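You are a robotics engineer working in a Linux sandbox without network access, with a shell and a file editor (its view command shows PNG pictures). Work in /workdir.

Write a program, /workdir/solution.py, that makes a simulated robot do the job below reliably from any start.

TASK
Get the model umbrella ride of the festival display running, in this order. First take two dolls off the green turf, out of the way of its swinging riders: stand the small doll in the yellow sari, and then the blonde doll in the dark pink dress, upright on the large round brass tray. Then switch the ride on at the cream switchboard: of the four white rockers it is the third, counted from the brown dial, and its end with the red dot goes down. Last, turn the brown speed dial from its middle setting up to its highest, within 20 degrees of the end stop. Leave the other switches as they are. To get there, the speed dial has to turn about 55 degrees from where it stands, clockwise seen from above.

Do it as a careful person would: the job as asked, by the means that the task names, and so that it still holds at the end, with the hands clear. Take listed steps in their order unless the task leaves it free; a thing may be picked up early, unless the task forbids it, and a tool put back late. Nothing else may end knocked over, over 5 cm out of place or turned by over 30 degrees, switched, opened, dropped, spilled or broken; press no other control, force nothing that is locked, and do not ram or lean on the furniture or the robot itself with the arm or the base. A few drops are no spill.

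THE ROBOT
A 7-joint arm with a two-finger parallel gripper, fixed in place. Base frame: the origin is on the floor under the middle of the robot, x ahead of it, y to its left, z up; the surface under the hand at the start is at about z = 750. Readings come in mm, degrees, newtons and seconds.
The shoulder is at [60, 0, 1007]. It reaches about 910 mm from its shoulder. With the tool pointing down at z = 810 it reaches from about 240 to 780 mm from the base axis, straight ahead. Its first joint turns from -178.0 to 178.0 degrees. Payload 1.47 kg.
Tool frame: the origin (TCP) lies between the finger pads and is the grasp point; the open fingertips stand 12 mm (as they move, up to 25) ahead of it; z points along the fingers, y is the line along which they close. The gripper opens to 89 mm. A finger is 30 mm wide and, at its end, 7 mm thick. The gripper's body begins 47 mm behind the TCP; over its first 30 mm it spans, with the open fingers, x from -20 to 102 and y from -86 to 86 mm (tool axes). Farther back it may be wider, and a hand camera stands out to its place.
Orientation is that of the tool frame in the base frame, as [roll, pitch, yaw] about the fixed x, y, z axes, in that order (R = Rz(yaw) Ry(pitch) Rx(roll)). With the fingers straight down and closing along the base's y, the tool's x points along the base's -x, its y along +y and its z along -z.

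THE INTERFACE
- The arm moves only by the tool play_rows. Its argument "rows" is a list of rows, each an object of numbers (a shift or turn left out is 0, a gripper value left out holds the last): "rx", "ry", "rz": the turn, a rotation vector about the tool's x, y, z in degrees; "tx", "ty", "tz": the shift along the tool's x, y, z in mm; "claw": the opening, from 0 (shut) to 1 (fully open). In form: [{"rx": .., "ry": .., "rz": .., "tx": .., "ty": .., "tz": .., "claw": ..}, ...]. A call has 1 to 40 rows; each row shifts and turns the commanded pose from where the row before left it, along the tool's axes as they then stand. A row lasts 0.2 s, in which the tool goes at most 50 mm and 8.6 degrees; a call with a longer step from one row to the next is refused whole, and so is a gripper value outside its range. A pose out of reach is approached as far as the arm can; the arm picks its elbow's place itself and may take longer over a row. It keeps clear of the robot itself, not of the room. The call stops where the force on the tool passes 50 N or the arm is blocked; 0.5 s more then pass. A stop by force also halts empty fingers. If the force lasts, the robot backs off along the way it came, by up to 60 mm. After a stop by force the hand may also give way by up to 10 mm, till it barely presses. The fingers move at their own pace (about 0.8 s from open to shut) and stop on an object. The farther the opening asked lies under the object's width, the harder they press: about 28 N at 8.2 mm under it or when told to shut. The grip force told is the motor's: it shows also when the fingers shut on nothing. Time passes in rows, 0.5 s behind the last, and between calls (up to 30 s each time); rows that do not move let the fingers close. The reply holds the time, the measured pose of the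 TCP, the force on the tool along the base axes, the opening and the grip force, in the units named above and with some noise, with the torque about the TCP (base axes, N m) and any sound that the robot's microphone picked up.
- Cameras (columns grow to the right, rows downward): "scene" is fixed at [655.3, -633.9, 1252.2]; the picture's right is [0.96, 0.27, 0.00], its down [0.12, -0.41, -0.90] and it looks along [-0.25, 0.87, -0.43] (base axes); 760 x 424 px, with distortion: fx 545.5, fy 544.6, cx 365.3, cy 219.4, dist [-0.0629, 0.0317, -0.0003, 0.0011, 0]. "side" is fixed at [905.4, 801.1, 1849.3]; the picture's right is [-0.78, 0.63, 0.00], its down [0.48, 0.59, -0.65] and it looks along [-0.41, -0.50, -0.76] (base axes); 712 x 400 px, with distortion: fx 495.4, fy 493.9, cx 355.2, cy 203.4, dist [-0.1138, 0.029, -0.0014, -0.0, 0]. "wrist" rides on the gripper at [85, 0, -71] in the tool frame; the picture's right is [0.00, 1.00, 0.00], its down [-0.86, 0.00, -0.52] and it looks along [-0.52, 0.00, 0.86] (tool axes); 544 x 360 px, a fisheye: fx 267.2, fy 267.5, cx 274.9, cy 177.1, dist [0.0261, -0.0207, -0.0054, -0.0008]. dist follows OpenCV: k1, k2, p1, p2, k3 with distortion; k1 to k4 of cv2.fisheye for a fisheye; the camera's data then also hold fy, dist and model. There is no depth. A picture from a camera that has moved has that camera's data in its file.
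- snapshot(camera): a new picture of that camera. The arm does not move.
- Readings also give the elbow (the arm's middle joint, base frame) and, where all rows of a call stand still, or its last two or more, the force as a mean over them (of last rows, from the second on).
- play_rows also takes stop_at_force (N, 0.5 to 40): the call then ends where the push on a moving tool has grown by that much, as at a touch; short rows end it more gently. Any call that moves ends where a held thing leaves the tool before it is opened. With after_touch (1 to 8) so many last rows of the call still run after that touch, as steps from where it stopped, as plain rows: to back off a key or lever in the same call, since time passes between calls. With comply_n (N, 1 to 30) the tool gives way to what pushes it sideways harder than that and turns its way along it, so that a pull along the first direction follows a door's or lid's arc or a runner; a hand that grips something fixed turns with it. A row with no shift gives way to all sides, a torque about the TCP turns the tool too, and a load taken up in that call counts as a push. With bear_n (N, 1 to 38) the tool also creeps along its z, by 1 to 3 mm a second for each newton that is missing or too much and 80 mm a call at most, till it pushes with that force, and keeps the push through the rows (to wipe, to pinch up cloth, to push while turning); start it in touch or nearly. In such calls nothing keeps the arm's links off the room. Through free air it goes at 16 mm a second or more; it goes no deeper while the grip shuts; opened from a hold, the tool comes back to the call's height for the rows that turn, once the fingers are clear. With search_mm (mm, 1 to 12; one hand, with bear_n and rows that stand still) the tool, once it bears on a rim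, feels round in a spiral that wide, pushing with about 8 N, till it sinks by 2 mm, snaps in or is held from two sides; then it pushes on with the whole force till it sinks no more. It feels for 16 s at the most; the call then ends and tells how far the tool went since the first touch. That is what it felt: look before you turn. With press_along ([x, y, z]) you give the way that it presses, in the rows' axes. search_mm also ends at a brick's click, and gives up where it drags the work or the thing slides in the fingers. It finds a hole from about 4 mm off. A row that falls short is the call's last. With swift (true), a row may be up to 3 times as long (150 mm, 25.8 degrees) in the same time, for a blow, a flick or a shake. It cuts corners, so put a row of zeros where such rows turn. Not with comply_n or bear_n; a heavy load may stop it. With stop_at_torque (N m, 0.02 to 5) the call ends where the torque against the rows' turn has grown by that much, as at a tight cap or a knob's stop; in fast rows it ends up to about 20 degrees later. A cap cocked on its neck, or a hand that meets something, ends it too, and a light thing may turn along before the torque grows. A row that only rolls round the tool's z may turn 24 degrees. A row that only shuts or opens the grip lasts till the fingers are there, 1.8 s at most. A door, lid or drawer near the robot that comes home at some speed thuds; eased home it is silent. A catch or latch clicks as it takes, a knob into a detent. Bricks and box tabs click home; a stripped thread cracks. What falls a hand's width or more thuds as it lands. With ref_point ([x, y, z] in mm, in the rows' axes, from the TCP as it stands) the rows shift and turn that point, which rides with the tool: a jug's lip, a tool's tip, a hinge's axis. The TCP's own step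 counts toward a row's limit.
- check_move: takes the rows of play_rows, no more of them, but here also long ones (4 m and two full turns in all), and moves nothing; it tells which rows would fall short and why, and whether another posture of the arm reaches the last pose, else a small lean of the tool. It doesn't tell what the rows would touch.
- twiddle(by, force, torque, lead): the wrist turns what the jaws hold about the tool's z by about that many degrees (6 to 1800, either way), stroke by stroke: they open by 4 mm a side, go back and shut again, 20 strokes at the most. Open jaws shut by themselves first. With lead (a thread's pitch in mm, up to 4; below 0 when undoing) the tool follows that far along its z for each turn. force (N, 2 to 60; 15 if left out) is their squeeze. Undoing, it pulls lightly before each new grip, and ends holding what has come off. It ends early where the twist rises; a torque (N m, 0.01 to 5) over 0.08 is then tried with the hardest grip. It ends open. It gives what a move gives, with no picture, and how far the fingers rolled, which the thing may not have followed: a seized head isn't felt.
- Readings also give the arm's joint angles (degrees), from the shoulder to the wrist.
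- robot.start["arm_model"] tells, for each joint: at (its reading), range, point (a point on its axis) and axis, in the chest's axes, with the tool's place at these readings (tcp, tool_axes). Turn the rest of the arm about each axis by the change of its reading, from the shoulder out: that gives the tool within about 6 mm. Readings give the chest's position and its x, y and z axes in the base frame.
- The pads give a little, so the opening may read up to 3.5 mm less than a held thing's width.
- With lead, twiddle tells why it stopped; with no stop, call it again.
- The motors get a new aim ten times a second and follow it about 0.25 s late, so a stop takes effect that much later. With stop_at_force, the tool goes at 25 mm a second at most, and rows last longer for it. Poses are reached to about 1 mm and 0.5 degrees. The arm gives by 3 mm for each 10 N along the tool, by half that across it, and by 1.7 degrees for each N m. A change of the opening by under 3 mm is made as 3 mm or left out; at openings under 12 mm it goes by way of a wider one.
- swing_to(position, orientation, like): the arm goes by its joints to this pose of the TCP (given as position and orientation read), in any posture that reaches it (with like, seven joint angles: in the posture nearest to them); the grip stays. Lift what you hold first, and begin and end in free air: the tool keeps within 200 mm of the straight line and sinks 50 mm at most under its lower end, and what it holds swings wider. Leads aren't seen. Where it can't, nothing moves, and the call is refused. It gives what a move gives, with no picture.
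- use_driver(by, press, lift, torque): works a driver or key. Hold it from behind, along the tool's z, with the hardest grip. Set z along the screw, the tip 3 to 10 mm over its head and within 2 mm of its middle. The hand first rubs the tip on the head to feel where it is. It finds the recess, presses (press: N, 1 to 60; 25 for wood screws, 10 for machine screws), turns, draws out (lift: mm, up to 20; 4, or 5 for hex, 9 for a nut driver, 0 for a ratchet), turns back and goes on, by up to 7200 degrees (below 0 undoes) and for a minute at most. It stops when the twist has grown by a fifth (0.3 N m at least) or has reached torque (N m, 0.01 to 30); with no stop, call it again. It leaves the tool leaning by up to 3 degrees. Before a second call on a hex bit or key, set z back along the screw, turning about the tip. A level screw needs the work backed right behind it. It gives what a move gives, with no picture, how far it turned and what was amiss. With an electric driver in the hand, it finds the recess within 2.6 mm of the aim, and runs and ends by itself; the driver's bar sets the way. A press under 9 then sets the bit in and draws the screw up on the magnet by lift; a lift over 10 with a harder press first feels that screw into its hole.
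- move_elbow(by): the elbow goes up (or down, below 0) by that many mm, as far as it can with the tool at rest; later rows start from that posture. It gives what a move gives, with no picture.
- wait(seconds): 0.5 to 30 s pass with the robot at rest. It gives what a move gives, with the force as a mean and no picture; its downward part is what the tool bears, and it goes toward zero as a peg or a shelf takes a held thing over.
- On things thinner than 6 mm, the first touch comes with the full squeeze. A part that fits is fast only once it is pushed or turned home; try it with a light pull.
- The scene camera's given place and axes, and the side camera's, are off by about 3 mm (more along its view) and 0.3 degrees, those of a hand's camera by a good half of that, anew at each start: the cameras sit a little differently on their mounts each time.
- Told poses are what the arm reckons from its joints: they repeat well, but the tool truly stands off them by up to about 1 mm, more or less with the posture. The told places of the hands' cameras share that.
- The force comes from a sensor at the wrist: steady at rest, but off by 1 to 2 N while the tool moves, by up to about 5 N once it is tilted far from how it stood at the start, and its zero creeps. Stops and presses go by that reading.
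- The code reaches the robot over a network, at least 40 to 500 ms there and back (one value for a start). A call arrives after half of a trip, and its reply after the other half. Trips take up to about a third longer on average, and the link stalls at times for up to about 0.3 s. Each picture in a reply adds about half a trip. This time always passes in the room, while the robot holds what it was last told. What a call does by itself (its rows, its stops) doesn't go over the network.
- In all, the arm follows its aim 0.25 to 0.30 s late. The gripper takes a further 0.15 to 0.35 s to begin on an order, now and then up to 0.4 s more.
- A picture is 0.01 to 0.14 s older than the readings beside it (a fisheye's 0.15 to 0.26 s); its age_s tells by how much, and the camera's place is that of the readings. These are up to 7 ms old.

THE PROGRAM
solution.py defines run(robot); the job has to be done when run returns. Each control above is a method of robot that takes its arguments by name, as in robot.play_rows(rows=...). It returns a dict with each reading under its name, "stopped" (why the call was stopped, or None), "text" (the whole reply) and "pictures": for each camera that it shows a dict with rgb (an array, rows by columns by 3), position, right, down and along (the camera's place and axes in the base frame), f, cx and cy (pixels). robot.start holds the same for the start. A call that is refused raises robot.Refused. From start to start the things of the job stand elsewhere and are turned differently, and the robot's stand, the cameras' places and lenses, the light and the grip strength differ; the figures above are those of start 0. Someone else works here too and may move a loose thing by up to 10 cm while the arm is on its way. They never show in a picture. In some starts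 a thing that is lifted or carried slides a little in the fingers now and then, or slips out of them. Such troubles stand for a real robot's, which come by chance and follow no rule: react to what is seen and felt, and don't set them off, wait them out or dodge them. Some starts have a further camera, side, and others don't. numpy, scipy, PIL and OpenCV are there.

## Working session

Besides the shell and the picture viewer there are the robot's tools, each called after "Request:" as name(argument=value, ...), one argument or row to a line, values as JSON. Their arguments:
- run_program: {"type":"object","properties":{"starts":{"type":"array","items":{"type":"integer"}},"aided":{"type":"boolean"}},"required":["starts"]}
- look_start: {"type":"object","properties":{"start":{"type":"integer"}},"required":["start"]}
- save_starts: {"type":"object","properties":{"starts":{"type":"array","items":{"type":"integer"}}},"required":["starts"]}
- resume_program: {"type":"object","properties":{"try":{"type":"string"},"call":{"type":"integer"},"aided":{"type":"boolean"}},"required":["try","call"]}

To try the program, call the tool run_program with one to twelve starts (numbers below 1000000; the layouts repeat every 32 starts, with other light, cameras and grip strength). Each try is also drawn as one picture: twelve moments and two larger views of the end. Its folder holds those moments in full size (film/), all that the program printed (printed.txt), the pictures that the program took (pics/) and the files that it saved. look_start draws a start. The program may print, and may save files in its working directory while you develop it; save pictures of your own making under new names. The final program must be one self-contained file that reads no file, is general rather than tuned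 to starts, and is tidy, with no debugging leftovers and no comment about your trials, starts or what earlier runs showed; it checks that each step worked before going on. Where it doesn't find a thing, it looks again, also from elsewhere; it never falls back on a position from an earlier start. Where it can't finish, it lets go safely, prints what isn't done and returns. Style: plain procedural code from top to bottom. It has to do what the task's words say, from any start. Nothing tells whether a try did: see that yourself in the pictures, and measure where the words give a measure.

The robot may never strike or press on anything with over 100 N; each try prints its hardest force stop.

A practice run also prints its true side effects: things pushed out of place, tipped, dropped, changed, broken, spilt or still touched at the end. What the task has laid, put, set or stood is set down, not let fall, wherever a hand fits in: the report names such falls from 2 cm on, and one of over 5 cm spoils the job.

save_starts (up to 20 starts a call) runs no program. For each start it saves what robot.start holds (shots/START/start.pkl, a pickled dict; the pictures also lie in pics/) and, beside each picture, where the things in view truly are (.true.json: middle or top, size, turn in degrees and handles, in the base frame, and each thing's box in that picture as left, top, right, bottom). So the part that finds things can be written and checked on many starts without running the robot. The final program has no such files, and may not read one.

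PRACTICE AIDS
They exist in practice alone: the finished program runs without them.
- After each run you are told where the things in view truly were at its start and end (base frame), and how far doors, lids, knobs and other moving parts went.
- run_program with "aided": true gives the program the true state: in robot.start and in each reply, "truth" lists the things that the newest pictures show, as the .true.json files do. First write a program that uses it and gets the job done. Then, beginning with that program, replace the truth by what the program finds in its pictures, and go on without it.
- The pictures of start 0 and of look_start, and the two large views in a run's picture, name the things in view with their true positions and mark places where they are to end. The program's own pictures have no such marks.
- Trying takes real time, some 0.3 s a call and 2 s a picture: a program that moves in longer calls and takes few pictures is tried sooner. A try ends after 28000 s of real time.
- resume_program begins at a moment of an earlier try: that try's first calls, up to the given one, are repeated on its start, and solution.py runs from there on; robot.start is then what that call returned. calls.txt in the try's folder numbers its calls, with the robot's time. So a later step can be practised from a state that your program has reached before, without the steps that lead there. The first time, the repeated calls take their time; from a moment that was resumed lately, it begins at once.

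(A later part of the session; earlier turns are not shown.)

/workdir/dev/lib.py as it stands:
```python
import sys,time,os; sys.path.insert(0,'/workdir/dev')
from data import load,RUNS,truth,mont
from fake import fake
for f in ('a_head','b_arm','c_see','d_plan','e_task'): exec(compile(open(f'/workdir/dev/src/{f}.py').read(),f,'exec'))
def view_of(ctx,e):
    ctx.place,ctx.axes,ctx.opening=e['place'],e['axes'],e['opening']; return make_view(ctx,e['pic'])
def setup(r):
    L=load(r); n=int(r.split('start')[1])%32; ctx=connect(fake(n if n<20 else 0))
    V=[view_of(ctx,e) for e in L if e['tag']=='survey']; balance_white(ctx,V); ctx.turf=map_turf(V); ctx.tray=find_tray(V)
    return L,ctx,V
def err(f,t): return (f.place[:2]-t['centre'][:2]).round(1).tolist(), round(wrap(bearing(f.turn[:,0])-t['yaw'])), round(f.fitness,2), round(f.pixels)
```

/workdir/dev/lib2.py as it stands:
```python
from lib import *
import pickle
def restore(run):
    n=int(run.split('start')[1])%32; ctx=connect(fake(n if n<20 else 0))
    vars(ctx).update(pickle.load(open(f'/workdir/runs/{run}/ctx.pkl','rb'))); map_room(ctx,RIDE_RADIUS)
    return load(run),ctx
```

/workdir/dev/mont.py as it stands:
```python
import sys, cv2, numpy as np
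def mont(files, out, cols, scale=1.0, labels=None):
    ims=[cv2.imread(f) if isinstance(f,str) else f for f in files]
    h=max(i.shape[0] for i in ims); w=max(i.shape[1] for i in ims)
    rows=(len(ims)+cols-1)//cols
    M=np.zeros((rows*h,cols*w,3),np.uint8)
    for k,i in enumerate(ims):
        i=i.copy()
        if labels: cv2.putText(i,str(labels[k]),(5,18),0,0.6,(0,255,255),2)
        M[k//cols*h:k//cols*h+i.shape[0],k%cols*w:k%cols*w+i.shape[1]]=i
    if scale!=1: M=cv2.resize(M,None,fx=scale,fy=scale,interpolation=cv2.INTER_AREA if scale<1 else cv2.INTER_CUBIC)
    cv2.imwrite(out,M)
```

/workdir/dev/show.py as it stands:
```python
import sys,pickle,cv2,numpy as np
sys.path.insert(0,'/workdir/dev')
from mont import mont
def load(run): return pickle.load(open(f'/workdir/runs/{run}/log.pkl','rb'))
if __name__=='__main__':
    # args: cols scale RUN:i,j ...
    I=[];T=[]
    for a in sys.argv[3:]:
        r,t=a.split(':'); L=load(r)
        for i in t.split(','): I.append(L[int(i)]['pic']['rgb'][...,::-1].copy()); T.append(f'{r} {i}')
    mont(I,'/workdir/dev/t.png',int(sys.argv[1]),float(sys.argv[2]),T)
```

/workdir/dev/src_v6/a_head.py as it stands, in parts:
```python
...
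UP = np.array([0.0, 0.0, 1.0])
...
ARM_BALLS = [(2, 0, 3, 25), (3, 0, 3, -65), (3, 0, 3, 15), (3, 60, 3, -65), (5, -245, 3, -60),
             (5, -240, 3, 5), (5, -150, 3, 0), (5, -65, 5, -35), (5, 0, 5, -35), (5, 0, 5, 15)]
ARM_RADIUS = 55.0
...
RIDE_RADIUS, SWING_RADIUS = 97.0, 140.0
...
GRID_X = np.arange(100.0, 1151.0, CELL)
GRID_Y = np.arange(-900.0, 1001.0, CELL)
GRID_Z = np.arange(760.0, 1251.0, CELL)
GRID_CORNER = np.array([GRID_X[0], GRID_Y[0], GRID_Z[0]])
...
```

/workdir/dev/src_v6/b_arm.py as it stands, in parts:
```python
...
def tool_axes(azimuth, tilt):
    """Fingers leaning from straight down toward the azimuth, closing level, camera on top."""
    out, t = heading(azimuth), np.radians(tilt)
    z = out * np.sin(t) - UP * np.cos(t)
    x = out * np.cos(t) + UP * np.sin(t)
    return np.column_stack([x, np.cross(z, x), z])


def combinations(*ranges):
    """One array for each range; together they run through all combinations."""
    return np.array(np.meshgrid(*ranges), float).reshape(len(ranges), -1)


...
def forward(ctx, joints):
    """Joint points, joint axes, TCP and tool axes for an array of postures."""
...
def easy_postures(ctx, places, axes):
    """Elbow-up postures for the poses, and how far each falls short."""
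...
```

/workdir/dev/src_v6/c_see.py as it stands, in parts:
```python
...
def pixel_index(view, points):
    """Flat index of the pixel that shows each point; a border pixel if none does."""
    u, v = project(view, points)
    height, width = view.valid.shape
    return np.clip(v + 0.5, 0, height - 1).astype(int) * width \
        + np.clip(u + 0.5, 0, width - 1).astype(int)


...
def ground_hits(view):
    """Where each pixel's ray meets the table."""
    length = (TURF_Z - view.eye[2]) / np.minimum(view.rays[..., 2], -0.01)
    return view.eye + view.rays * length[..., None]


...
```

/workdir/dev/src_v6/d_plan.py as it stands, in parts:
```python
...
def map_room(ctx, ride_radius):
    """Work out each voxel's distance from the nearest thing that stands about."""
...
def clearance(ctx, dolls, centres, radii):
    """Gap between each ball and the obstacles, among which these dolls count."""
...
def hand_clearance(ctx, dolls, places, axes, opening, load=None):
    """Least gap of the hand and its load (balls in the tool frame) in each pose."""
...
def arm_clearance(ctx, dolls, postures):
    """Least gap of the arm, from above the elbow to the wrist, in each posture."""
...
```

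Request:
run_program(
  starts=[28],
  aided=true,
)

```text
start 28: the program ran to its end; ended at 256 s after 178 calls; force stops 0; side effects: none; picture: runs/041_start28/film.png
truly, at the start (base frame, mm): yellow sari doll middle [662.0, 349.0, 841.0], turned -49.0 degrees; large brass tray middle [393.0, 137.0, 760.0], turned -147.0 degrees; blonde doll middle [789.0, -54.0, 842.0], turned 29.0 degrees; umbrella switch middle [624.0, -282.0, 802.0], turned to -0.0 degrees (shut 0.0, open 24.0); speed dial middle [625.0, -443.0, 813.0], turned to 60.0 degrees (shut 0.0, open 120.0); small potted plant middle [623.0, -96.0, 825.0], turned -90.0 degrees; swing switch middle [624.0, -235.0, 802.0], turned to -0.0 degrees (shut 0.0, open 24.0); blonde doll's right arm middle [770.0, -85.0, 851.0], turned to 62.0 degrees (shut 0.0, open 130.0)
truly, at the end (base frame, mm): yellow sari doll middle [387.0, 181.0, 839.0], turned 1.0 degrees; large brass tray middle [393.0, 137.0, 760.0], turned -147.0 degrees; blonde doll middle [404.0, 80.0, 840.0], turned 119.0 degrees; umbrella switch middle [624.0, -282.0, 802.0], turned to -0.0 degrees (shut 0.0, open 24.0); speed dial middle [625.0, -443.0, 813.0], turned to 60.0 degrees (shut 0.0, open 120.0); swing switch middle [624.0, -235.0, 802.0], turned to -0.0 degrees (shut 0.0, open 24.0); carousel switch middle [624.0, -329.0, 802.0], turned to -0.0 degrees (shut 0.0, open 24.0)
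truly, parts that move: umbrella switch turns from 0 (shut) to 24 (open) degrees: -0 at the start, -0 to -0 on the way, -0 at the end; speed dial turns from 0 (shut) to 120 (open) degrees: 60 at the start, 60 to 60 on the way, 60 at the end; swing switch turns from 0 (shut) to 24 (open) degrees: -0 at the start, -0 to -0 on the way, -0 at the end; blonde doll's right arm turns from 0 (shut) to 130 (open) degrees: 62 at the start, 61.9 to 62 on the way, 61.9 at the end; canopy tassel turns from -60 (shut) to 60 (open) degrees: 0 at the start, 0 to 0 on the way, 0 at the end; umbrella ride canopy turns from 0 (shut) to 360 (open) degrees: -0 at the start, -0 to -0 on the way, -0 at the end; blue-frocked doll rider turns from -70 (shut) to 70 (open) degrees: -0 at the start, -0 to -0 on the way, -0 at the end; rose-frocked doll rider turns from -70 (shut) to 70 (open) degrees: -0 at the start, -0 to -0 on the way, -0 at the end
While switching the ride on: the rocker is out of reach.
While switching the ride on: the rocker is out of reach.
While switching the ride on: the rocker is out of reach.
While switching the ride on: the rocker is out of reach.
Not done: switching the ride on; turning the dial up; taking the hand clear.
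```

```bash
cd /workdir/dev && cat > t36.py <<'E'
from lib2 import *
run='041_start28'
L,ctx=restore(run); M=pickle.load(open(f'/workdir/runs/{run}/moves.pkl','rb')); ctx.robot.start.update(M['start']); map_room(ctx,SWING_RADIUS)
H=ndimage.grey_opening((ctx.solids*GRID_Z).max(2),size=(2,2))
ix=[i for i,x in enumerate(GRID_X) if 480<=x<=740 and i%2==0]; iy=[j for j,y in enumerate(GRID_Y) if -340<=y<=20 and j%2==0]
print('    ',' '.join(f'{GRID_Y[j]:4.0f}' for j in iy))
for i in ix: print(f'{GRID_X[i]:4.0f}',' '.join(f'{H[i,j]:4.0f}' if H[i,j] else '   .' for j in iy))
point=np.array([636.,-282,810])
az,ti=combinations([ctx.row-90,ctx.row+90],[15,22,30]); axes=np.array([tool_axes(*p) for p in zip(az,ti)]); pl=point-axes@[-15.,0,25.]+30*UP
print(ctx.row,hand_clearance(ctx,ctx.dolls,pl,axes,0.),easy_postures(ctx,pl,axes)[1],arm_clearance(ctx,ctx.dolls,easy_postures(ctx,pl,axes)[0]))
print(hand_clearance(ctx,ctx.dolls,pl+40*UP,axes,89.))
E
python t36.py; python show.py 3 0.8 041_start28:1,2,6,7,15,22
```

```text
     -340 -320 -300 -280 -260 -240 -220 -200 -180 -160 -140 -120 -100  -80  -60  -40  -20    0   20
 480    .    .    .    .    .    .    .    .    .    .    .    .    .    .    .    .    .    .    .
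 500    .    .    .    .    .    .    .    .    .    .    .    .    .    .    .    .    .    .    .
 520    .    .    .    .    .    .    .    .    .    .    .    .    .    .    .    .    .    .    .
 540    .    .    .    .    .    .    .    .    .    .    .    .    .    .    .    .    .    .    .
 560    .    .    .    .    .    .    .    .    .    .    .    .    .    .    .    .    .    .    .
 580    .    .    .    .    .    .    .    .    .  890  890    .    .  880  860    .    .    .    .
 600    .    .    .    .    .    .    .    .  940  930  900  870  840  870  870  870  880  880    .
 620    .    .    .    .    .    .    .    .  940  910  880  860  800    .    .  870  880  880    .
 640    .    .    .    .    .    .    .  880  900  900  880  790    .    .    .    .    .    .    .
 660    .    .    .    .    .    .    .    .    .  890  820    .    .    .    .    .    .    .    .
 680    .    .    .    .    .    .    .    .    .    .    .    .    .    .    .    .    .    .    .
 700    .    .    .    .    .    .    .    .    .    .    .    .    .    .    .    .    .    .    .
 720  760    .    .    .    .    .    .    .    .    .    .    .    .    .    .    .    .    .    .
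 740    .    .    .    .    .    .    .    .    .    .    .    .    .    .    .    .    .    .    .
92.0 [24.5732141  24.5732141  25.11253314 25.11253314 15.57859399 25.56217783] [5.96794374e-13 4.01117231e-13 4.72782201e-13 8.18626863e+00
 3.71485189e-13 3.47852850e+01] [-53.38290666  -9.55150229 -39.57341114  -7.4711018  -56.53958695
  -7.5326331 ]
[17.21626582 17.41960426 16.99675468 18.72944237 15.57859399 21.68510884]
```

View /workdir/dev/t.png

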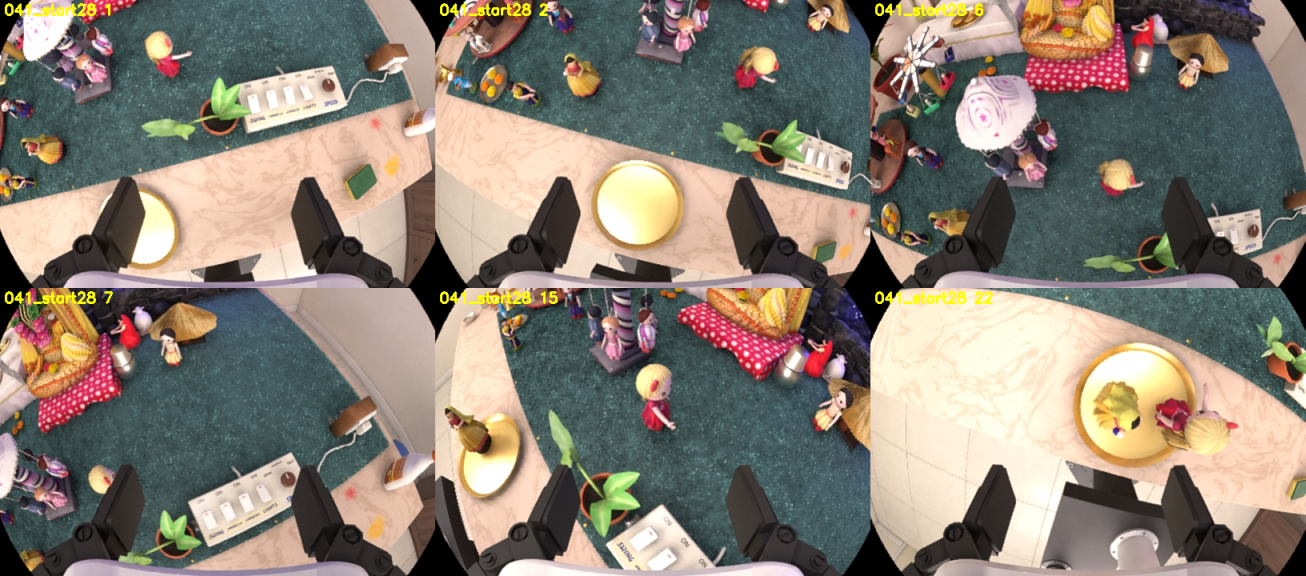

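```bash
cd /workdir/dev && cat >> t36.py <<'E'
P=easy_postures(ctx,pl,axes)[0]; print(P.round())
points,hinges=forward(ctx,P)[:2]
arm = np.stack([points[:, joint] + along * hinges[:, 4] + aside * hinges[:, hinge] for joint, along, hinge, aside in ARM_BALLS], 1)
g=clearance(ctx,ctx.dolls,arm,ARM_RADIUS); print(g.round()); print([arm[k,g[k].argmin()].round() for k in range(6)])
lab,n=ndimage.label(H>960)
for k in range(1,n+1):
    c=np.argwhere(lab==k); print(len(c),GRID_X[c[:,0]].min(),GRID_X[c[:,0]].max(),GRID_Y[c[:,1]].min(),GRID_Y[c[:,1]].max(),H[lab==k].max())
img=cv2.applyColorMap(np.uint8(np.clip((H-740)/2,0,255)),cv2.COLORMAP_JET); img[H==0]=0; img[(H==0)&ctx.turf]=(0,60,0)
cv2.imwrite('t.png',cv2.resize(img[::-1,::-1],None,fx=5,fy=5,interpolation=cv2.INTER_NEAREST))
E
python t36.py | tail -25
```

```text
92.0 [24.5732141  24.5732141  25.11253314 25.11253314 15.57859399 25.56217783] [5.96794374e-13 4.01117231e-13 4.72782201e-13 8.18626863e+00
 3.71485189e-13 3.47852850e+01] [-53.38290666  -9.55150229 -39.57341114  -7.4711018  -56.53958695
  -7.5326331 ]
[17.21626582 17.41960426 16.99675468 18.72944237 15.57859399 21.68510884]
[[-29.  31.   2.  95.  10.  41. -36.]
 [-23.  53.  -1.  52.  -6.  88. 155.]
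 [-32.  28.   4. 103.  17.  31. -44.]
 [-21.  73.  -7.  17.  -3. 109. 153.]
 [-36.  26.   9. 109.  31.  22. -57.]
 [-20.  75.  -9.  15.  -4. 115. 152.]]
[[266. 212. 208. 156. 105.  94.   5. -53. -10.   7.]
 [166. 121. 129.  63.  23.  32. -10.  37.  97. 110.]
 [287. 228. 223. 174. 118. 105.  16. -40. -35. -15.]
 [124.  91. 104.  31.  -7.  20.   5.  57. 120. 125.]
 [302. 241. 235. 188. 126. 112.  27. -18. -57. -33.]
 [126.  88. 106.  28.  -8.  30.  17.  64. 125. 114.]]
[array([ 454., -247., 1124.]), array([ 493., -190., 1164.]), array([ 430., -239., 1110.]), array([ 402., -199., 1129.]), array([ 451., -243., 1048.]), array([ 408., -189., 1120.])]
6 450.0 460.0 -240.0 -220.0 1140.0
14 580.0 600.0 830.0 890.0 1030.0
36 590.0 630.0 930.0 1000.0 1000.0
251 730.0 960.0 670.0 880.0 1080.0
25 830.0 880.0 150.0 190.0 1040.0
14 860.0 910.0 220.0 240.0 970.0
198 1080.0 1150.0 -130.0 160.0 1120.0
29 1110.0 1150.0 -360.0 -300.0 1040.0
```

View /workdir/dev/t.png

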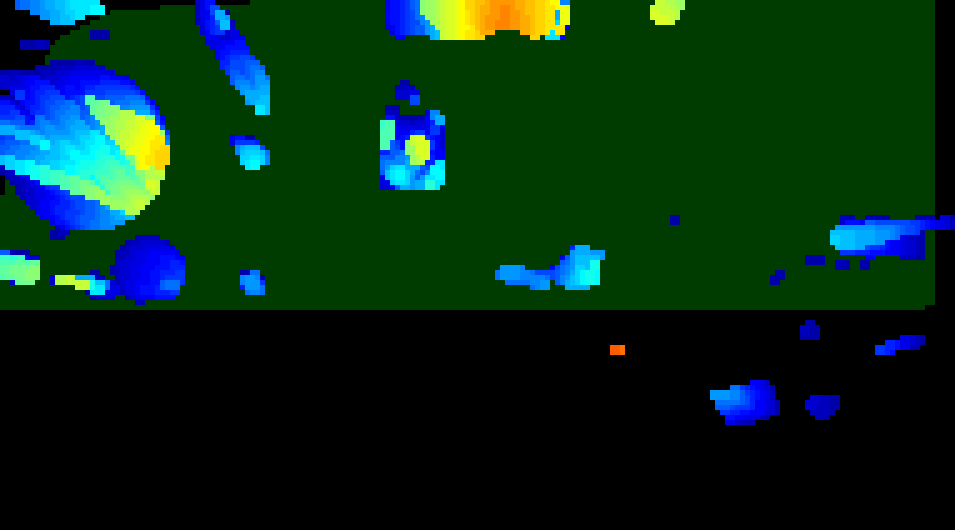

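```bash
cd /workdir/dev && cat > t37.py <<'E'
from lib2 import *
import glob
for f in sorted(glob.glob('/workdir/runs/0[234]*/ctx.pkl')):
    r=f.split('/')[-2]; C=pickle.load(open(f,'rb'))
    if 'solids' not in C or int(r[:3])<25: continue
    S=C['solids']; standing=np.logical_and.accumulate(S,axis=2); F=S&~standing
    lab,n=ndimage.label(F,np.ones((3,3,3))); d=ndimage.distance_transform_edt(~standing,sampling=10.)
    for k in range(1,n+1):
        c=np.argwhere(lab==k); p=c*10+GRID_CORNER
        foot=np.zeros(S.shape[:2],bool); foot[c[:,0],c[:,1]]=1
        if not ndimage.binary_opening(foot,np.ones((2,2))).any(): continue
        if p[:,2].max()>945 and np.hypot(p[:,0]-60,p[:,1]).min()<1000: print(r,len(c),p.min(0).astype(int),p.max(0).astype(int),round(d[lab==k].min()))
L,ctx=restore('041_start28'); V=[view_of(ctx,e) for e in L[:8]]
for i,v in enumerate(V):
    k=pixel_index(v,np.array([455.,-230,1135])); print(i,divmod(k,544),v.valid.ravel()[k],v.lens['rgb'].reshape(-1,3)[k],ground_hits(v).reshape(-1,3)[k].round())
E
python t37.py
```

```text
025_start320 49 [ 780  420 1030] [ 800  430 1140] 20
025_start320 232 [ 790  450 1010] [ 840  490 1170] 14
025_start320 161 [800 510 980] [ 860  550 1140] 14
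025_start322 535 [650 650 770] [ 720  840 1100] 10
025_start322 1219 [740 630 770] [ 900  760 1110] 10
025_start325 80 [740 420 990] [ 750  430 1200] 10
025_start325 56 [ 780  420 1030] [ 800  430 1140] 30
025_start325 299 [ 790  450 1000] [ 840  490 1170] 10
025_start325 160 [820 520 950] [ 870  560 1140] 10
025_start328 7 [530  30 930] [540  50 950] 57
025_start328 225 [650 700 820] [ 710  870 1060] 10
026_start641 234 [530 830 770] [ 590 1000  950] 10
026_start641 250 [ 790  500 1030] [ 850  550 1170] 54
026_start641 183 [ 800  560 1020] [ 870  620 1160] 51
026_start643 126 [810 530 870] [ 870  560 1130] 10
026_start644 10 [570  50 940] [590  70 960] 79
026_start644 388 [580 790 770] [ 600  920 1050] 10
026_start644 2635 [700 690 770] [ 980 1000 1090] 10
026_start644 93 [780 150 770] [790 190 970] 10
026_start644 403 [900 470 770] [1100  600  950] 10
026_start644 54 [910 130 820] [ 940  140 1050] 10
026_start646 92 [770 280 780] [ 850  300 1040] 10
026_start646 431 [870 520 770] [1060  670  980] 10
026_start649 48 [ 620 -750  900] [ 650 -710  960] 10
026_start649 800 [750 620 770] [ 900  750 1130] 10
026_start651 2419 [670 640 770] [ 980 1000 1100] 10
026_start651 49 [760  70 880] [ 780   80 1040] 10
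026_start651 61 [830 160 820] [ 870  190 1010] 10
026_start652 75 [520 870 770] [540 940 970] 10
026_start652 11 [530 -30 930] [560 -10 950] 28
026_start652 147 [790 300 930] [ 840  340 1130] 10
026_start652 20 [ 810  370 1020] [ 860  400 1060] 17
026_start652 18 [820 390 950] [ 860  400 1000] 10
026_start652 357 [850 600 770] [1060  730  970] 10
026_start654 124 [790 300 900] [ 820  340 1130] 10
026_start654 149 [810 370 870] [ 870  400 1060] 10
026_start654 416 [850 590 770] [1050  740  960] 10
026_start654 9 [890 -90 950] [930 -70 970] 157
026_start654 55 [900 370 770] [930 390 990] 22
027_start654 96 [730 290 850] [ 780  360 1010] 10
027_start654 182 [810 370 810] [ 870  390 1060] 10
027_start654 8 [890 -80 950] [920 -70 960] 163
028_start647 108 [ 790  400 1020] [ 840  440 1150] 30
028_start647 59 [ 800  460 1000] [ 860  490 1070] 24
028_start653 131 [530 800 810] [560 950 970] 10
028_start655 296 [520 420 770] [570 540 960] 10
028_start655 279 [520 870 770] [ 590 1000  950] 10
028_start655 66 [ 800  560 1060] [ 840  610 1160] 22
028_start656 385 [830 590 770] [1060  710  980] 10
028_start658 61 [740 310 840] [ 790  390 1000] 10
028_start658 255 [ 790  300 1000] [ 840  340 1130] 17
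028_start658 192 [810 370 800] [ 870  400 1060] 10
028_start658 482 [850 600 770] [1070  840  960] 10
028_start658 362 [1040  180 1010] [1150  310 1120] 10
028_start659 342 [660 650 770] [ 710  790 1070] 10
028_start659 494 [820 630 900] [ 880  720 1100] 10
029_start659 532 [660 650 770] [ 720  850 1090] 10
029_start659 74 [770 100 890] [ 800  140 1080] 10
029_start659 17 [800 180 990] [ 820  190 1030] 10
029_start659 441 [830 630 890] [ 880  750 1100] 10
029_start960 142 [530 790 780] [560 920 990] 14
029_start960 192 [810 520 960] [ 860  550 1160] 10
029_start963 117 [810 520 950] [ 860  550 1130] 10
029_start973 125 [800 300 980] [ 840  330 1120] 10
029_start978 75 [740 290 870] [ 810  340 1080] 10
029_start978 269 [ 780  300 1000] [ 840  340 1140] 20
029_start978 109 [810 370 880] [ 870  390 1050] 10
029_start978 383 [840 600 770] [1040  740  960] 10
029_start978 477 [1040  180 1000] [1150  350 1120] 10
029_start979 406 [660 660 820] [ 720  840 1030] 10
032_start23 114 [750 170 770] [ 790  200 1140] 10
032_start23 134 [ 770  210 1070] [ 840  240 1210] 10
032_start23 370 [870 520 770] [1070  660  970] 10
032_start25 1512 [680 650 770] [ 860 1000 1080] 10
032_start26 431 [700 690 770] [ 790  830 1080] 10
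032_start26 95 [900 130 770] [ 950  150 1070] 10
034_start1001 35 [ 630 -760  900] [ 660 -720  950] 10
034_start1001 1041 [680 630 770] [ 900  760 1120] 10
034_start1005 466 [530  30 770] [620 240 950] 10
034_start1005 198 [800 300 930] [ 840  340 1130] 10
034_start1005 10 [ 810  370 1030] [ 840  390 1060] 22
034_start1005 394 [840 600 770] [1040  720  970] 10
034_start1010 55 [740 300 860] [790 350 990] 10
034_start1010 263 [ 780  300 1000] [ 840  340 1140] 20
034_start1010 127 [810 370 820] [ 870  390 1060] 10
034_start1010 652 [1030  130  770] [1150  350 1120] 10
034_start1027 174 [810 530 960] [ 860  550 1150] 10
034_start26 811 [700 680 770] [ 860  830 1090] 10
034_start26 189 [810 120 770] [ 900  130 1160] 10
034_start26 126 [890 130 790] [ 940  140 1080] 10
034_start54 2015 [660 720 770] [ 940 1000 1060] 10
034_start57 1653 [690 650 770] [ 960  960 1070] 10
034_start58 264 [730 720 770] [ 750  800 1080] 10
035_start1109 657 [650 790 770] [ 840 1000 1070] 10
035_start1109 398 [870 520 770] [1050  660  970] 10
035_start1111 634 [690 720 770] [ 920  880 1020] 10
035_start1111 42 [730 200 840] [740 260 960] 10
035_start1111 138 [740 200 830] [ 800  260 1050] 10
035_start1111 117 [ 760  200 1070] [ 830  250 1220] 10
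035_start1111 109 [810 270 940] [ 860  290 1040] 14
035_start1111 339 [890 510 770] [1060  660  960] 10
035_start1112 275 [720 360 770] [ 770  400 1140] 10
035_start1120 399 [500 130 770] [590 340 960] 10
035_start1120 123 [530 810 770] [600 990 950] 10
035_start1120 52 [ 780  420 1030] [ 800  430 1140] 14
035_start1120 227 [ 790  450 1010] [ 850  490 1150] 20
035_start1120 159 [810 520 980] [ 870  560 1140] 22
035_start1120 90 [820 550 770] [910 570 950] 10
035_start1124 344 [580 790 770] [ 600  920 1050] 10
035_start1124 3002 [730 670 770] [ 970 1000 1090] 10
035_start1126 589 [720 740 770] [ 930  910 1010] 10
035_start1126 404 [870 520 770] [1060  650  970] 10
035_start1130 13 [ 380 -600  910] [ 400 -550  950] 143
035_start1130 245 [530 830 770] [ 600 1000  980] 10
035_start1130 54 [ 740  470 1070] [ 760  480 1190] 60
035_start1130 31 [ 780  470 1060] [ 800  480 1140] 52
035_start1130 37 [790 470 850] [ 830  490 1010] 10
035_start1130 220 [ 790  500 1030] [ 850  550 1170] 51
035_start1130 250 [ 800  560 1000] [ 870  620 1160] 55
035_start1134 46 [530 880 810] [540 950 970] 10
035_start1134 249 [790 300 960] [ 850  340 1130] 10
035_start1134 78 [810 370 950] [ 870  400 1050] 10
035_start1139 511 [660 660 770] [ 720  860 1100] 10
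035_start90 92 [560 640 770] [600 720 960] 10
035_start90 452 [730 690 770] [ 780  830 1100] 10
035_start90 107 [880 120 770] [ 930  150 1070] 10
035_start90 389 [900 470 770] [1110  600  950] 10
036_start1124 5 [570  50 950] [580  70 950] 88
036_start1124 1395 [730 710 770] [ 960 1000 1090] 10
036_start1124 916 [770 680 830] [ 970  850 1090] 10
036_start1153 257 [530 820 770] [ 610 1000  960] 10
036_start1153 57 [ 780  470 1040] [ 830  480 1150] 42
036_start1153 172 [ 790  500 1050] [ 840  540 1170] 57
036_start1153 11 [810 560 950] [860 610 980] 17
036_start1153 138 [ 810  560 1040] [ 870  610 1150] 85
036_start1154 402 [650 680 810] [ 720  860 1020] 10
036_start1154 601 [740 630 880] [ 880  740 1100] 10
036_start1157 232 [ 790  450 1000] [ 850  490 1170] 14
036_start1157 81 [820 520 950] [ 870  560 1080] 10
036_start1157 92 [830 550 770] [900 570 950] 10
036_start1160 505 [650 640 770] [ 730  860 1130] 10
036_start1160 710 [750 630 770] [ 910  770 1130] 10
036_start1163 2873 [670 630 770] [ 910 1000 1120] 10
036_start1163 106 [750 130 810] [870 180 950] 10
036_start1163 104 [770 100 850] [ 800  140 1070] 10
036_start1163 16 [ 810  170 1000] [ 860  190 1030] 36
036_start1164 121 [ 790  300 1030] [ 850  340 1130] 10
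036_start1164 19 [ 820  370 1010] [ 870  400 1050] 10
036_start1167 242 [520 870 770] [ 590 1000  960] 10
036_start1174 216 [530 880 770] [540 980 980] 10
036_start1174 527 [870 520 770] [1050  670  980] 10
036_start122 438 [720 690 770] [ 790  810 1100] 10
036_start122 429 [900 470 770] [1110  600  950] 10
038_start1109 801 [650 790 770] [ 850 1000 1060] 10
038_start1109 379 [870 510 770] [1050  670  970] 10
038_start1157 211 [740 420 770] [ 850  490 1000] 10
038_start1157 213 [ 790  450 1000] [ 850  490 1170] 14
038_start1157 82 [810 520 880] [ 870  560 1010] 10
038_start1157 30 [830 550 890] [870 560 950] 10
038_start1163 3030 [670 630 770] [ 980 1000 1120] 10
038_start1163 119 [770 100 850] [ 830  140 1060] 10
038_start1167 259 [520 420 770] [570 540 980] 10
038_start1167 270 [530 880 770] [ 570 1000  960] 10
038_start1167 31 [ 790  530 1100] [ 830  550 1170] 10
038_start1167 42 [ 800  570 1070] [ 840  580 1150] 14
038_start1190 516 [720 740 770] [ 940  920 1020] 10
038_start1190 103 [830 170 810] [ 870  210 1060] 10
038_start1190 390 [870 520 770] [1040  660  970] 10
039_start2049 257 [530 830 770] [ 600 1000  960] 10
039_start2049 228 [ 790  500 1040] [ 850  550 1170] 42
039_start2049 177 [ 800  560 1010] [ 870  620 1140] 64
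039_start2083 130 [820 530 890] [ 870  560 1130] 10
039_start2116 1931 [730 720 770] [ 980 1000 1090] 10
039_start2116 773 [770 690 770] [ 980  860 1090] 10
039_start2116 94 [950 160 770] [ 970  210 1110] 10
039_start2151 143 [ 780  370 1030] [ 840  440 1160] 40
039_start2151 38 [800 460 870] [840 490 990] 10
039_start2151 6 [ 810  480 1030] [ 840  490 1040] 46
039_start2185 85 [ 610 -760  770] [ 660 -710  960] 10
039_start2185 395 [740 630 870] [ 890  760 1110] 10
039_start2218 280 [530 830 770] [ 600 1000  950] 10
039_start2218 251 [730 500 770] [950 630 960] 10
039_start2218 178 [ 790  500 1040] [ 850  550 1170] 54
039_start2218 251 [ 800  560 1000] [ 870  620 1140] 57
039_start2253 235 [780 300 980] [ 840  340 1140] 10
039_start2253 142 [810 360 810] [ 870  390 1050] 10
039_start2286 241 [790 300 950] [ 850  340 1130] 10
039_start2286 38 [850 370 960] [ 870  390 1030] 10
039_start2321 2022 [700 720 770] [ 960 1000 1080] 10
039_start2321 1219 [770 680 770] [ 970  830 1090] 10
039_start2321 359 [910 470 770] [1100  590  950] 10
039_start2355 391 [660 670 830] [ 720  830 1080] 10
039_start2355 492 [830 630 900] [ 890  740 1100] 10
039_start2390 1104 [730 730 830] [ 940  930 1030] 10
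041_start28 9 [ 450 -240 1130] [ 460 -210 1150] 238
041_start28 145 [580 790 930] [ 600  900 1050] 30
041_start28 131 [ 590 -200  800] [ 670 -140  950] 10
041_start28 380 [900 470 770] [1110  600  950] 10
0 (np.int64(221), np.int64(99)) True [196 232 136] [640.  -4. 756.]
1 (np.int64(222), np.int64(453)) True [ 73 110  74] [ 352. -508.  756.]
2 (np.int64(306), np.int64(543)) False [2 0 0] [ 362. -868.  756.]
3 (np.int64(359), np.int64(543)) False [3 3 3] [ 673. -986.  756.]
4 (np.int64(359), np.int64(494)) False [62 56 55] [ 715. -102.  756.]
5 (np.int64(359), np.int64(518)) False [0 0 0] [ 615. -501.  756.]
6 (np.int64(359), np.int64(497)) False [53 49 47] [ 399. -575.  756.]
7 (np.int64(359), np.int64(334)) False [194 181 189] [ 425. -299.  756.]
```

```bash
cd /workdir; ls; ls dev dev/src; wc -l dev/src/*; cat dev/build.sh
```

```text
dev
pics
runs
shots
solution.py
start0
dev:
brief.sh
build.sh
carve.png
carve.py
cm.py
crops.py
data.py
drop.py
e1.py
e10.py
e11.py
e12.py
e13.py
e14.py
e2.py
e3.py
e4.py
e5.py
e6.py
e7.py
e8.py
e9.py
ed.py
fake.py
fit.py
fit_blonde.png
fit_sari.png
g.png
kin.py
lg.sh
lib.py
lib2.py
lint.py
m_scene_0.png
m_scene_12.png
m_scene_6.png
m_side_0.png
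m_side_12.png
m_side_6.png
m_wrist_0.png
m_wrist_12.png
m_wrist_6.png
mont.py
p1.py
p2.py
p3.py
s.png
shift.py
show.py
sm.sh
sol_spy_backup.py
solution_040.py
spy.py
src
src_v1
src_v2
src_v3
src_v4
src_v5
src_v6
t.png
t1.py
t10.py
t11.py
t12.py
t13.py
t14.py
t15.py
t16.py
t17.py
t18.py
t19.py
t2.py
t20.py
t21.py
t22.py
t23.py
t24.py
t25.py
t26.py
t27.py
t3.py
t30.pkl
t30.py
t31.py
t32.py
t33.py
t34.py
t35.py
t36.py
t37.py
t4.py
t5.py
t6.py
t7.py
t8.py
t9.py
v1.py
v2.py
v_blonde.png
v_yellow.png

dev/src:
a_head.py
b_arm.py
c_see.py
d_plan.py
e_task.py
   91 dev/src/a_head.py
  197 dev/src/b_arm.py
  511 dev/src/c_see.py
  260 dev/src/d_plan.py
  628 dev/src/e_task.py
 1687 total
cd /workdir; cat dev/src/a_head.py dev/src/b_arm.py dev/src/c_see.py dev/src/d_plan.py dev/src/e_task.py "$@" > solution.py; python -c "import ast;ast.parse(open('solution.py').read())"
```

```bash
cd /workdir; cat dev/src/a_head.py dev/src/b_arm.py
```

```text
"""Clear two dolls onto the brass tray, switch the umbrella ride on and turn it up.

Lengths are in mm and angles in degrees, in the robot's base frame. Everything is
found with the wrist camera, by comparing its pictures with simple coloured models.
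"""
from types import SimpleNamespace

import cv2
import numpy as np
from scipy import ndimage
from scipy.spatial.transform import Rotation

UP = np.array([0.0, 0.0, 1.0])
FULL_OPENING = 89.0
WRIST = 250.0  # The wrist lies this far behind the TCP,
ARM_LENGTH = 695.0  # and gets this far from the shoulder.
TRAVEL_Z = 1180.0  # At this height the hand is above the whole display.
REACH = 940.0  # Things are sought up to this level distance from the shoulder.
APPROACH = 130.0  # The fingers come to a doll straight over this length,
STAND_OFF = 80.0  # and leave her over this one.
CARRY_LIFT = 38.0  # A doll is carried with her feet this far off the ground.
SAG = 19.0  # The cloth doll sags by this angle when she is lifted level by the neck.
DIAL_TURN = 54.0

# The arm as balls: a joint, and from its point so far along the forearm and along a joint's axis.
ARM_BALLS = [(2, 0, 3, 25), (3, 0, 3, -65), (3, 0, 3, 15), (3, 60, 3, -65), (5, -245, 3, -60),
             (5, -240, 3, 5), (5, -150, 3, 0), (5, -65, 5, -35), (5, 0, 5, -35), (5, 0, 5, 15)]
ARM_RADIUS = 55.0

# Places high up to look from: azimuth, distance from the shoulder and tilt of the fingers.
SWEEPS = [
    [(a, 430.0, 38.0) for a in (-45, -15, 15, 45)]
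    + [(a, 620.0, 55.0) for a in (50, 25, 0, -25)],
    [(a, 540.0, 45.0) for a in (-55, -35, -10, 12, 38)]
    + [(a, 360.0, 28.0) for a in (65, 30, 0, -30)]]

# Heights and sizes of the things.
TABLE_Z = 750.0
TURF_Z = 756.0
TRAY_Z, TRAY_RIM_Z, TRAY_RADIUS = 754.0, 770.0, 115.0
BOARD_Z, MARK_Z, DIAL_TOP_Z, DIAL_RADIUS = 798.0, 810.0, 818.0, 19.0
RIDE_RADIUS, SWING_RADIUS = 97.0, 140.0

# The grid on which the turf and the obstacles are mapped.
CELL = 10.0
GRID_X = np.arange(100.0, 1151.0, CELL)
GRID_Y = np.arange(-900.0, 1001.0, CELL)
GRID_Z = np.arange(760.0, 1251.0, CELL)
GRID_CORNER = np.array([GRID_X[0], GRID_Y[0], GRID_Z[0]])

# Mean and spread of (red - green) / sum, (green - blue) / sum and log(sum).
COLOURS = {
    "any": ((0.08, 0.05, 5.9), (0.13, 0.10, 0.6)),
    "turf": ((-0.088, -0.002, 5.6), (0.016, 0.012, 0.3)),
    "marble": ((0.042, 0.032, 6.45), (0.014, 0.008, 0.2)),
    "brass": ((0.06, 0.125, 6.35), (0.025, 0.022, 0.2)),
    "glare": ((0.0, 0.03, 6.63), (0.018, 0.04, 0.06)),
    "white": ((0.018, -0.008, 6.55), (0.02, 0.018, 0.15)),
    "gold": ((0.082, 0.17, 6.0), (0.031, 0.037, 0.33)),
    "lime": ((0.029, 0.179, 6.1), (0.018, 0.024, 0.33)),
    "black": ((0.05, 0.05, 5.2), (0.05, 0.055, 0.5)),
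    "red": ((0.324, -0.05, 5.7), (0.12, 0.044, 0.32)),
    "hair": ((0.045, 0.097, 6.34), (0.026, 0.024, 0.25)),
    "skin": ((0.04, 0.015, 6.3), (0.045, 0.03, 0.32)),
}
PALE = ("gold", "lime", "hair", "skin")  # These can be mistaken for glare or brass.

# Things as coloured balls (x, y, z above the foot, radius). A doll faces along its -y.
SARI_BALLS = [
    (0, 0, 20, 22, "black"), (0, 0, 42, 35, "red"), (0, -1, 51, 38, "gold"),
    (5, 0, 76, 33, "gold"), (3, -6, 100, 22, "gold"), (3, 0, 125, 13, "red"),
    (-16, -3, 123, 10, "skin"), (7, -3, 154, 12, "black"), (8, 2, 152, 15, "lime"),
    (10, 6, 125, 14, "lime"), (19, 7, 100, 16, "lime")]
BLONDE_BALLS = [
    (-8, 2, 145, 30, "hair"), (-11, -8, 142, 24, "skin"), (-33, -10, 166, 7, "red"),
    (23, 12, 135, 10, "hair"), (27, 12, 116, 10, "hair"), (28, 12, 97, 11, "hair"),
    (26, 11, 80, 9, "hair"), (-1, 21, 115, 10, "hair"), (-1, 21, 97, 7, "hair"),
    (-4, 0, 96, 18, "red"), (-2, -2, 74, 18, "red"), (-1, -1, 47, 29, "red"),
    (-10, 0, 10, 11, "red"), (10, 0, 10, 11, "red"),
    (-31, -15, 98, 8, "skin"), (-38, -30, 94, 7, "skin"), (-42, -44, 90, 7, "skin")]
CANOPY_BALLS = [(0, 0, 290, 45, "white")] + [
    (51 * np.cos(a), 51 * np.sin(a), 265, 28, "white") for a in np.arange(8) * np.pi / 4]
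HUB = np.array([0.0, 0.0, 75.0])  # The middle of a model, about which it is turned.
HEAD_RADII = np.array([32.0, 29.0, 30.0])  # The blonde doll's head,
CROWN = np.array([-0.4, -1.1, 30.0])  # and the spot on it where her hair runs out from.


class Trouble(Exception):
    """A step could not be done or did not work."""


# ---------------------------------------------------------------- geometry

def heading(angle):
    """Level unit vector at this azimuth."""
    return np.array([np.cos(np.radians(angle)), np.sin(np.radians(angle)), 0.0])


def bearing(vector):
    return np.degrees(np.arctan2(vector[1], vector[0]))


def wrap(angle):
    return (angle + 180.0) % 360.0 - 180.0


def about(axis, angle):
    return Rotation.from_rotvec(np.asarray(axis) * np.radians(angle)).as_matrix()


def aligning(source, target):
    """The least rotation that points one vector along another."""
    normal = np.cross(source, target)
    size = np.linalg.norm(normal) + 1e-12
    return Rotation.from_rotvec(normal / size * np.arctan2(size, source @ target)).as_matrix()


def tool_axes(azimuth, tilt):
    """Fingers leaning from straight down toward the azimuth, closing level, camera on top."""
    out, t = heading(azimuth), np.radians(tilt)
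    z = out * np.sin(t) - UP * np.cos(t)
    x = out * np.cos(t) + UP * np.sin(t)
    return np.column_stack([x, np.cross(z, x), z])


def combinations(*ranges):
    """One array for each range; together they run through all combinations."""
    return np.array(np.meshgrid(*ranges), float).reshape(len(ranges), -1)


def interpolate(poses, step, turn):
    """Poses along the straight pieces between poses, at most step mm and turn degrees apart."""
    path = []
    for (p0, r0), (p1, r1) in zip(poses, poses[1:]):
        twist = Rotation.from_matrix(r0.T @ r1).as_rotvec()
        count = max(np.linalg.norm(p1 - p0) / step, np.degrees(np.linalg.norm(twist)) / turn)
        count = max(int(np.ceil(count)), 1)
        shares = np.arange(1, count + 1) / count
        turns = Rotation.from_rotvec(np.outer(shares, twist)).as_matrix()
        path += [(p0 + s * (p1 - p0), r0 @ m) for s, m in zip(shares, turns)]
    return path


# ---------------------------------------------------------------- arm model

def fingertip(opening):
    """How far the fingertips stand ahead of the TCP."""
    return 25.0 - 13.0 * (opening / FULL_OPENING) ** 2


def forward(ctx, joints):
    """Joint points, joint axes, TCP and tool axes for an array of postures."""
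    model = ctx.robot.start["arm_model"]
    angles = np.radians(joints - np.array(model["at"]))
    turn = np.broadcast_to(ctx.chest_axes, (len(joints), 3, 3))
    shift = np.broadcast_to(ctx.chest, (len(joints), 3))
    points, axes = [], []
    for k, (point, axis) in enumerate(zip(np.array(model["point"]), np.array(model["axis"]))):
        points.append(turn @ point + shift)
        axes.append(turn @ axis)
        turn = turn @ Rotation.from_rotvec(np.outer(angles[:, k], axis)).as_matrix()
        shift = points[-1] - turn @ point
    tcp = turn @ np.array(model["tcp"]) + shift
    return np.stack(points, 1), np.stack(axes, 1), tcp, turn @ np.array(model["tool_axes"]).T


def inverse(ctx, joints, places, axes, rounds):
    """Postures near joints that reach the poses, and how far (mm) each falls short."""
    low, high = np.array(ctx.robot.start["arm_model"]["range"]).T
    lever = 200.0
    for k in range(rounds + 1):
        points, hinges, tcp, turn = forward(ctx, joints)
        twist = Rotation.from_matrix(axes @ turn.transpose(0, 2, 1)).as_rotvec()
        miss = np.hstack([places - tcp, lever * twist])
        if k == rounds:
            break
        jac = np.concatenate([np.cross(hinges, tcp[:, None] - points), lever * hinges], 2)
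        gram = jac.transpose(0, 2, 1) @ jac + 100.0 * np.eye(6)
        change = np.degrees(jac @ np.linalg.solve(gram, miss[..., None]))[..., 0]
        change /= np.maximum(np.abs(change).max(1, keepdims=True) / 15.0, 1.0)
        joints = np.clip(joints + change, low + 4, high - 4)
    return joints, np.linalg.norm(miss, axis=1)


def easy_postures(ctx, places, axes):
    """Elbow-up postures for the poses, and how far each falls short."""
    wrists = places - WRIST * axes[:, :, 2] - ctx.shoulder
    seeds = np.tile([0.0, 0.0, 0.0, 100.0, 0.0, 60.0, 0.0], (len(places), 1))
    seeds[:, 0] = bearing(wrists.T)
    seeds[:, 6] = wrap(seeds[:, 0] - bearing(axes[:, :, 1].T) - 90.0)
    return inverse(ctx, seeds, places, axes, 30)


def trace(ctx, places, axes):
    """Follow paths from the present posture: the postures on the way and the worst shortfall."""
    postures, short = [np.tile(ctx.joints, (len(places), 1))], np.zeros(len(places))
    for k in range(1, places.shape[1]):
        joints, miss = inverse(ctx, postures[-1], places[:, k], axes[:, k], 4)
        postures.append(joints)
        short = np.maximum(short, miss)
    return np.stack(postures, 1), short


# ---------------------------------------------------------------- moving

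def note(ctx, reply):
    """Keep the readings of a reply."""
    ctx.place = np.array(reply["position"], float)
    ctx.axes = Rotation.from_euler("xyz", reply["orientation"], degrees=True).as_matrix()
    ctx.joints = np.array(reply["joint angles"], float)
    ctx.opening = reply["gripper_width"]
    ctx.squeeze = reply["grasp_force"]
    ctx.force = np.array(reply["wrist_force"], float)
    ctx.reply = reply
    return reply


def rows_through(start, path):
    """The rows that lead from the start pose through the path's poses."""
    rows = []
    for (p0, r0), (p1, r1) in zip([start] + path, path):
        twist = Rotation.from_matrix(r0.T @ r1).as_rotvec(degrees=True)
        values = np.concatenate([r0.T @ (p1 - p0), twist])
        rows.append(dict(zip(("tx", "ty", "tz", "rx", "ry", "rz"), values.round(3).tolist())))
    return rows


def can_move(ctx, poses):
    """Whether the robot itself says that it can go through the poses from here."""
    start = (ctx.place, ctx.axes)
    rows = rows_through(start, interpolate([start] + poses, 150.0, 25.0))
    reply = ctx.robot.check_move(rows=rows[:40])
    return "row" not in str(reply.get("would fall short", ""))


def move(ctx, poses, step=40.0, turn=7.0, **options):
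    """Go straight through the poses; returns why the robot stopped early, or None."""
    start = (ctx.place, ctx.axes)
    rows = rows_through(start, interpolate([start] + poses, step, turn))
    for k in range(0, len(rows), 40):
        if note(ctx, ctx.robot.play_rows(rows=rows[k:k + 40], **options))["stopped"]:
            return ctx.reply["stopped"]
    return None


def go(ctx, poses, step=40.0, turn=7.0):
    """A move through free air that has to arrive."""
    stopped = move(ctx, poses, step, turn)
    if stopped or np.linalg.norm(ctx.place - poses[-1][0]) > 8.0:
        raise Trouble(f"the arm did not get to {poses[-1][0].round()} ({stopped})")


def swing(ctx, place, axes):
    """Go by the joints, or else straight, to a pose high above the table."""
    posture = easy_postures(ctx, place[None], axes[None])[0][0]
    angles = Rotation.from_matrix(axes).as_euler("xyz", degrees=True)
    try:
        note(ctx, ctx.robot.swing_to(position=place.tolist(), orientation=angles.tolist(),
                                     like=posture.tolist()))
    except ctx.robot.Refused:
        move(ctx, [(place, axes)])
    if ctx.reply["stopped"]:
        raise Trouble(f"stopped on the way to {place.round()} ({ctx.reply['stopped']})")


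def grip(ctx, opening):
    claw = float(np.clip(opening / FULL_OPENING, 0.0, 1.0))
    note(ctx, ctx.robot.play_rows(rows=[{"claw": claw}, {}]))


def rest(ctx, seconds=0.5):
    return note(ctx, ctx.robot.wait(seconds=seconds))


def connect(robot):
    """The record of all that is known about the robot and the room, handed to every step."""
    ctx = SimpleNamespace(robot=robot, gains=np.ones(3), held=None, room=None, low_views=[],
                          middle_setting=None)
    ctx.chest = np.array(robot.start["chest position"], float)
    ctx.chest_axes = np.array(robot.start["chest axes"], float).T
    ctx.shoulder = ctx.chest + ctx.chest_axes @ robot.start["arm_model"]["point"][1]
    note(ctx, robot.start)
    lens = robot.start["pictures"]["wrist"]
    ctx.camera = (np.array(lens["position"]) - ctx.place) @ ctx.axes
    ctx.camera_axes = ctx.axes.T @ np.array([lens["right"], lens["down"], lens["along"]]).T
    return ctx
```

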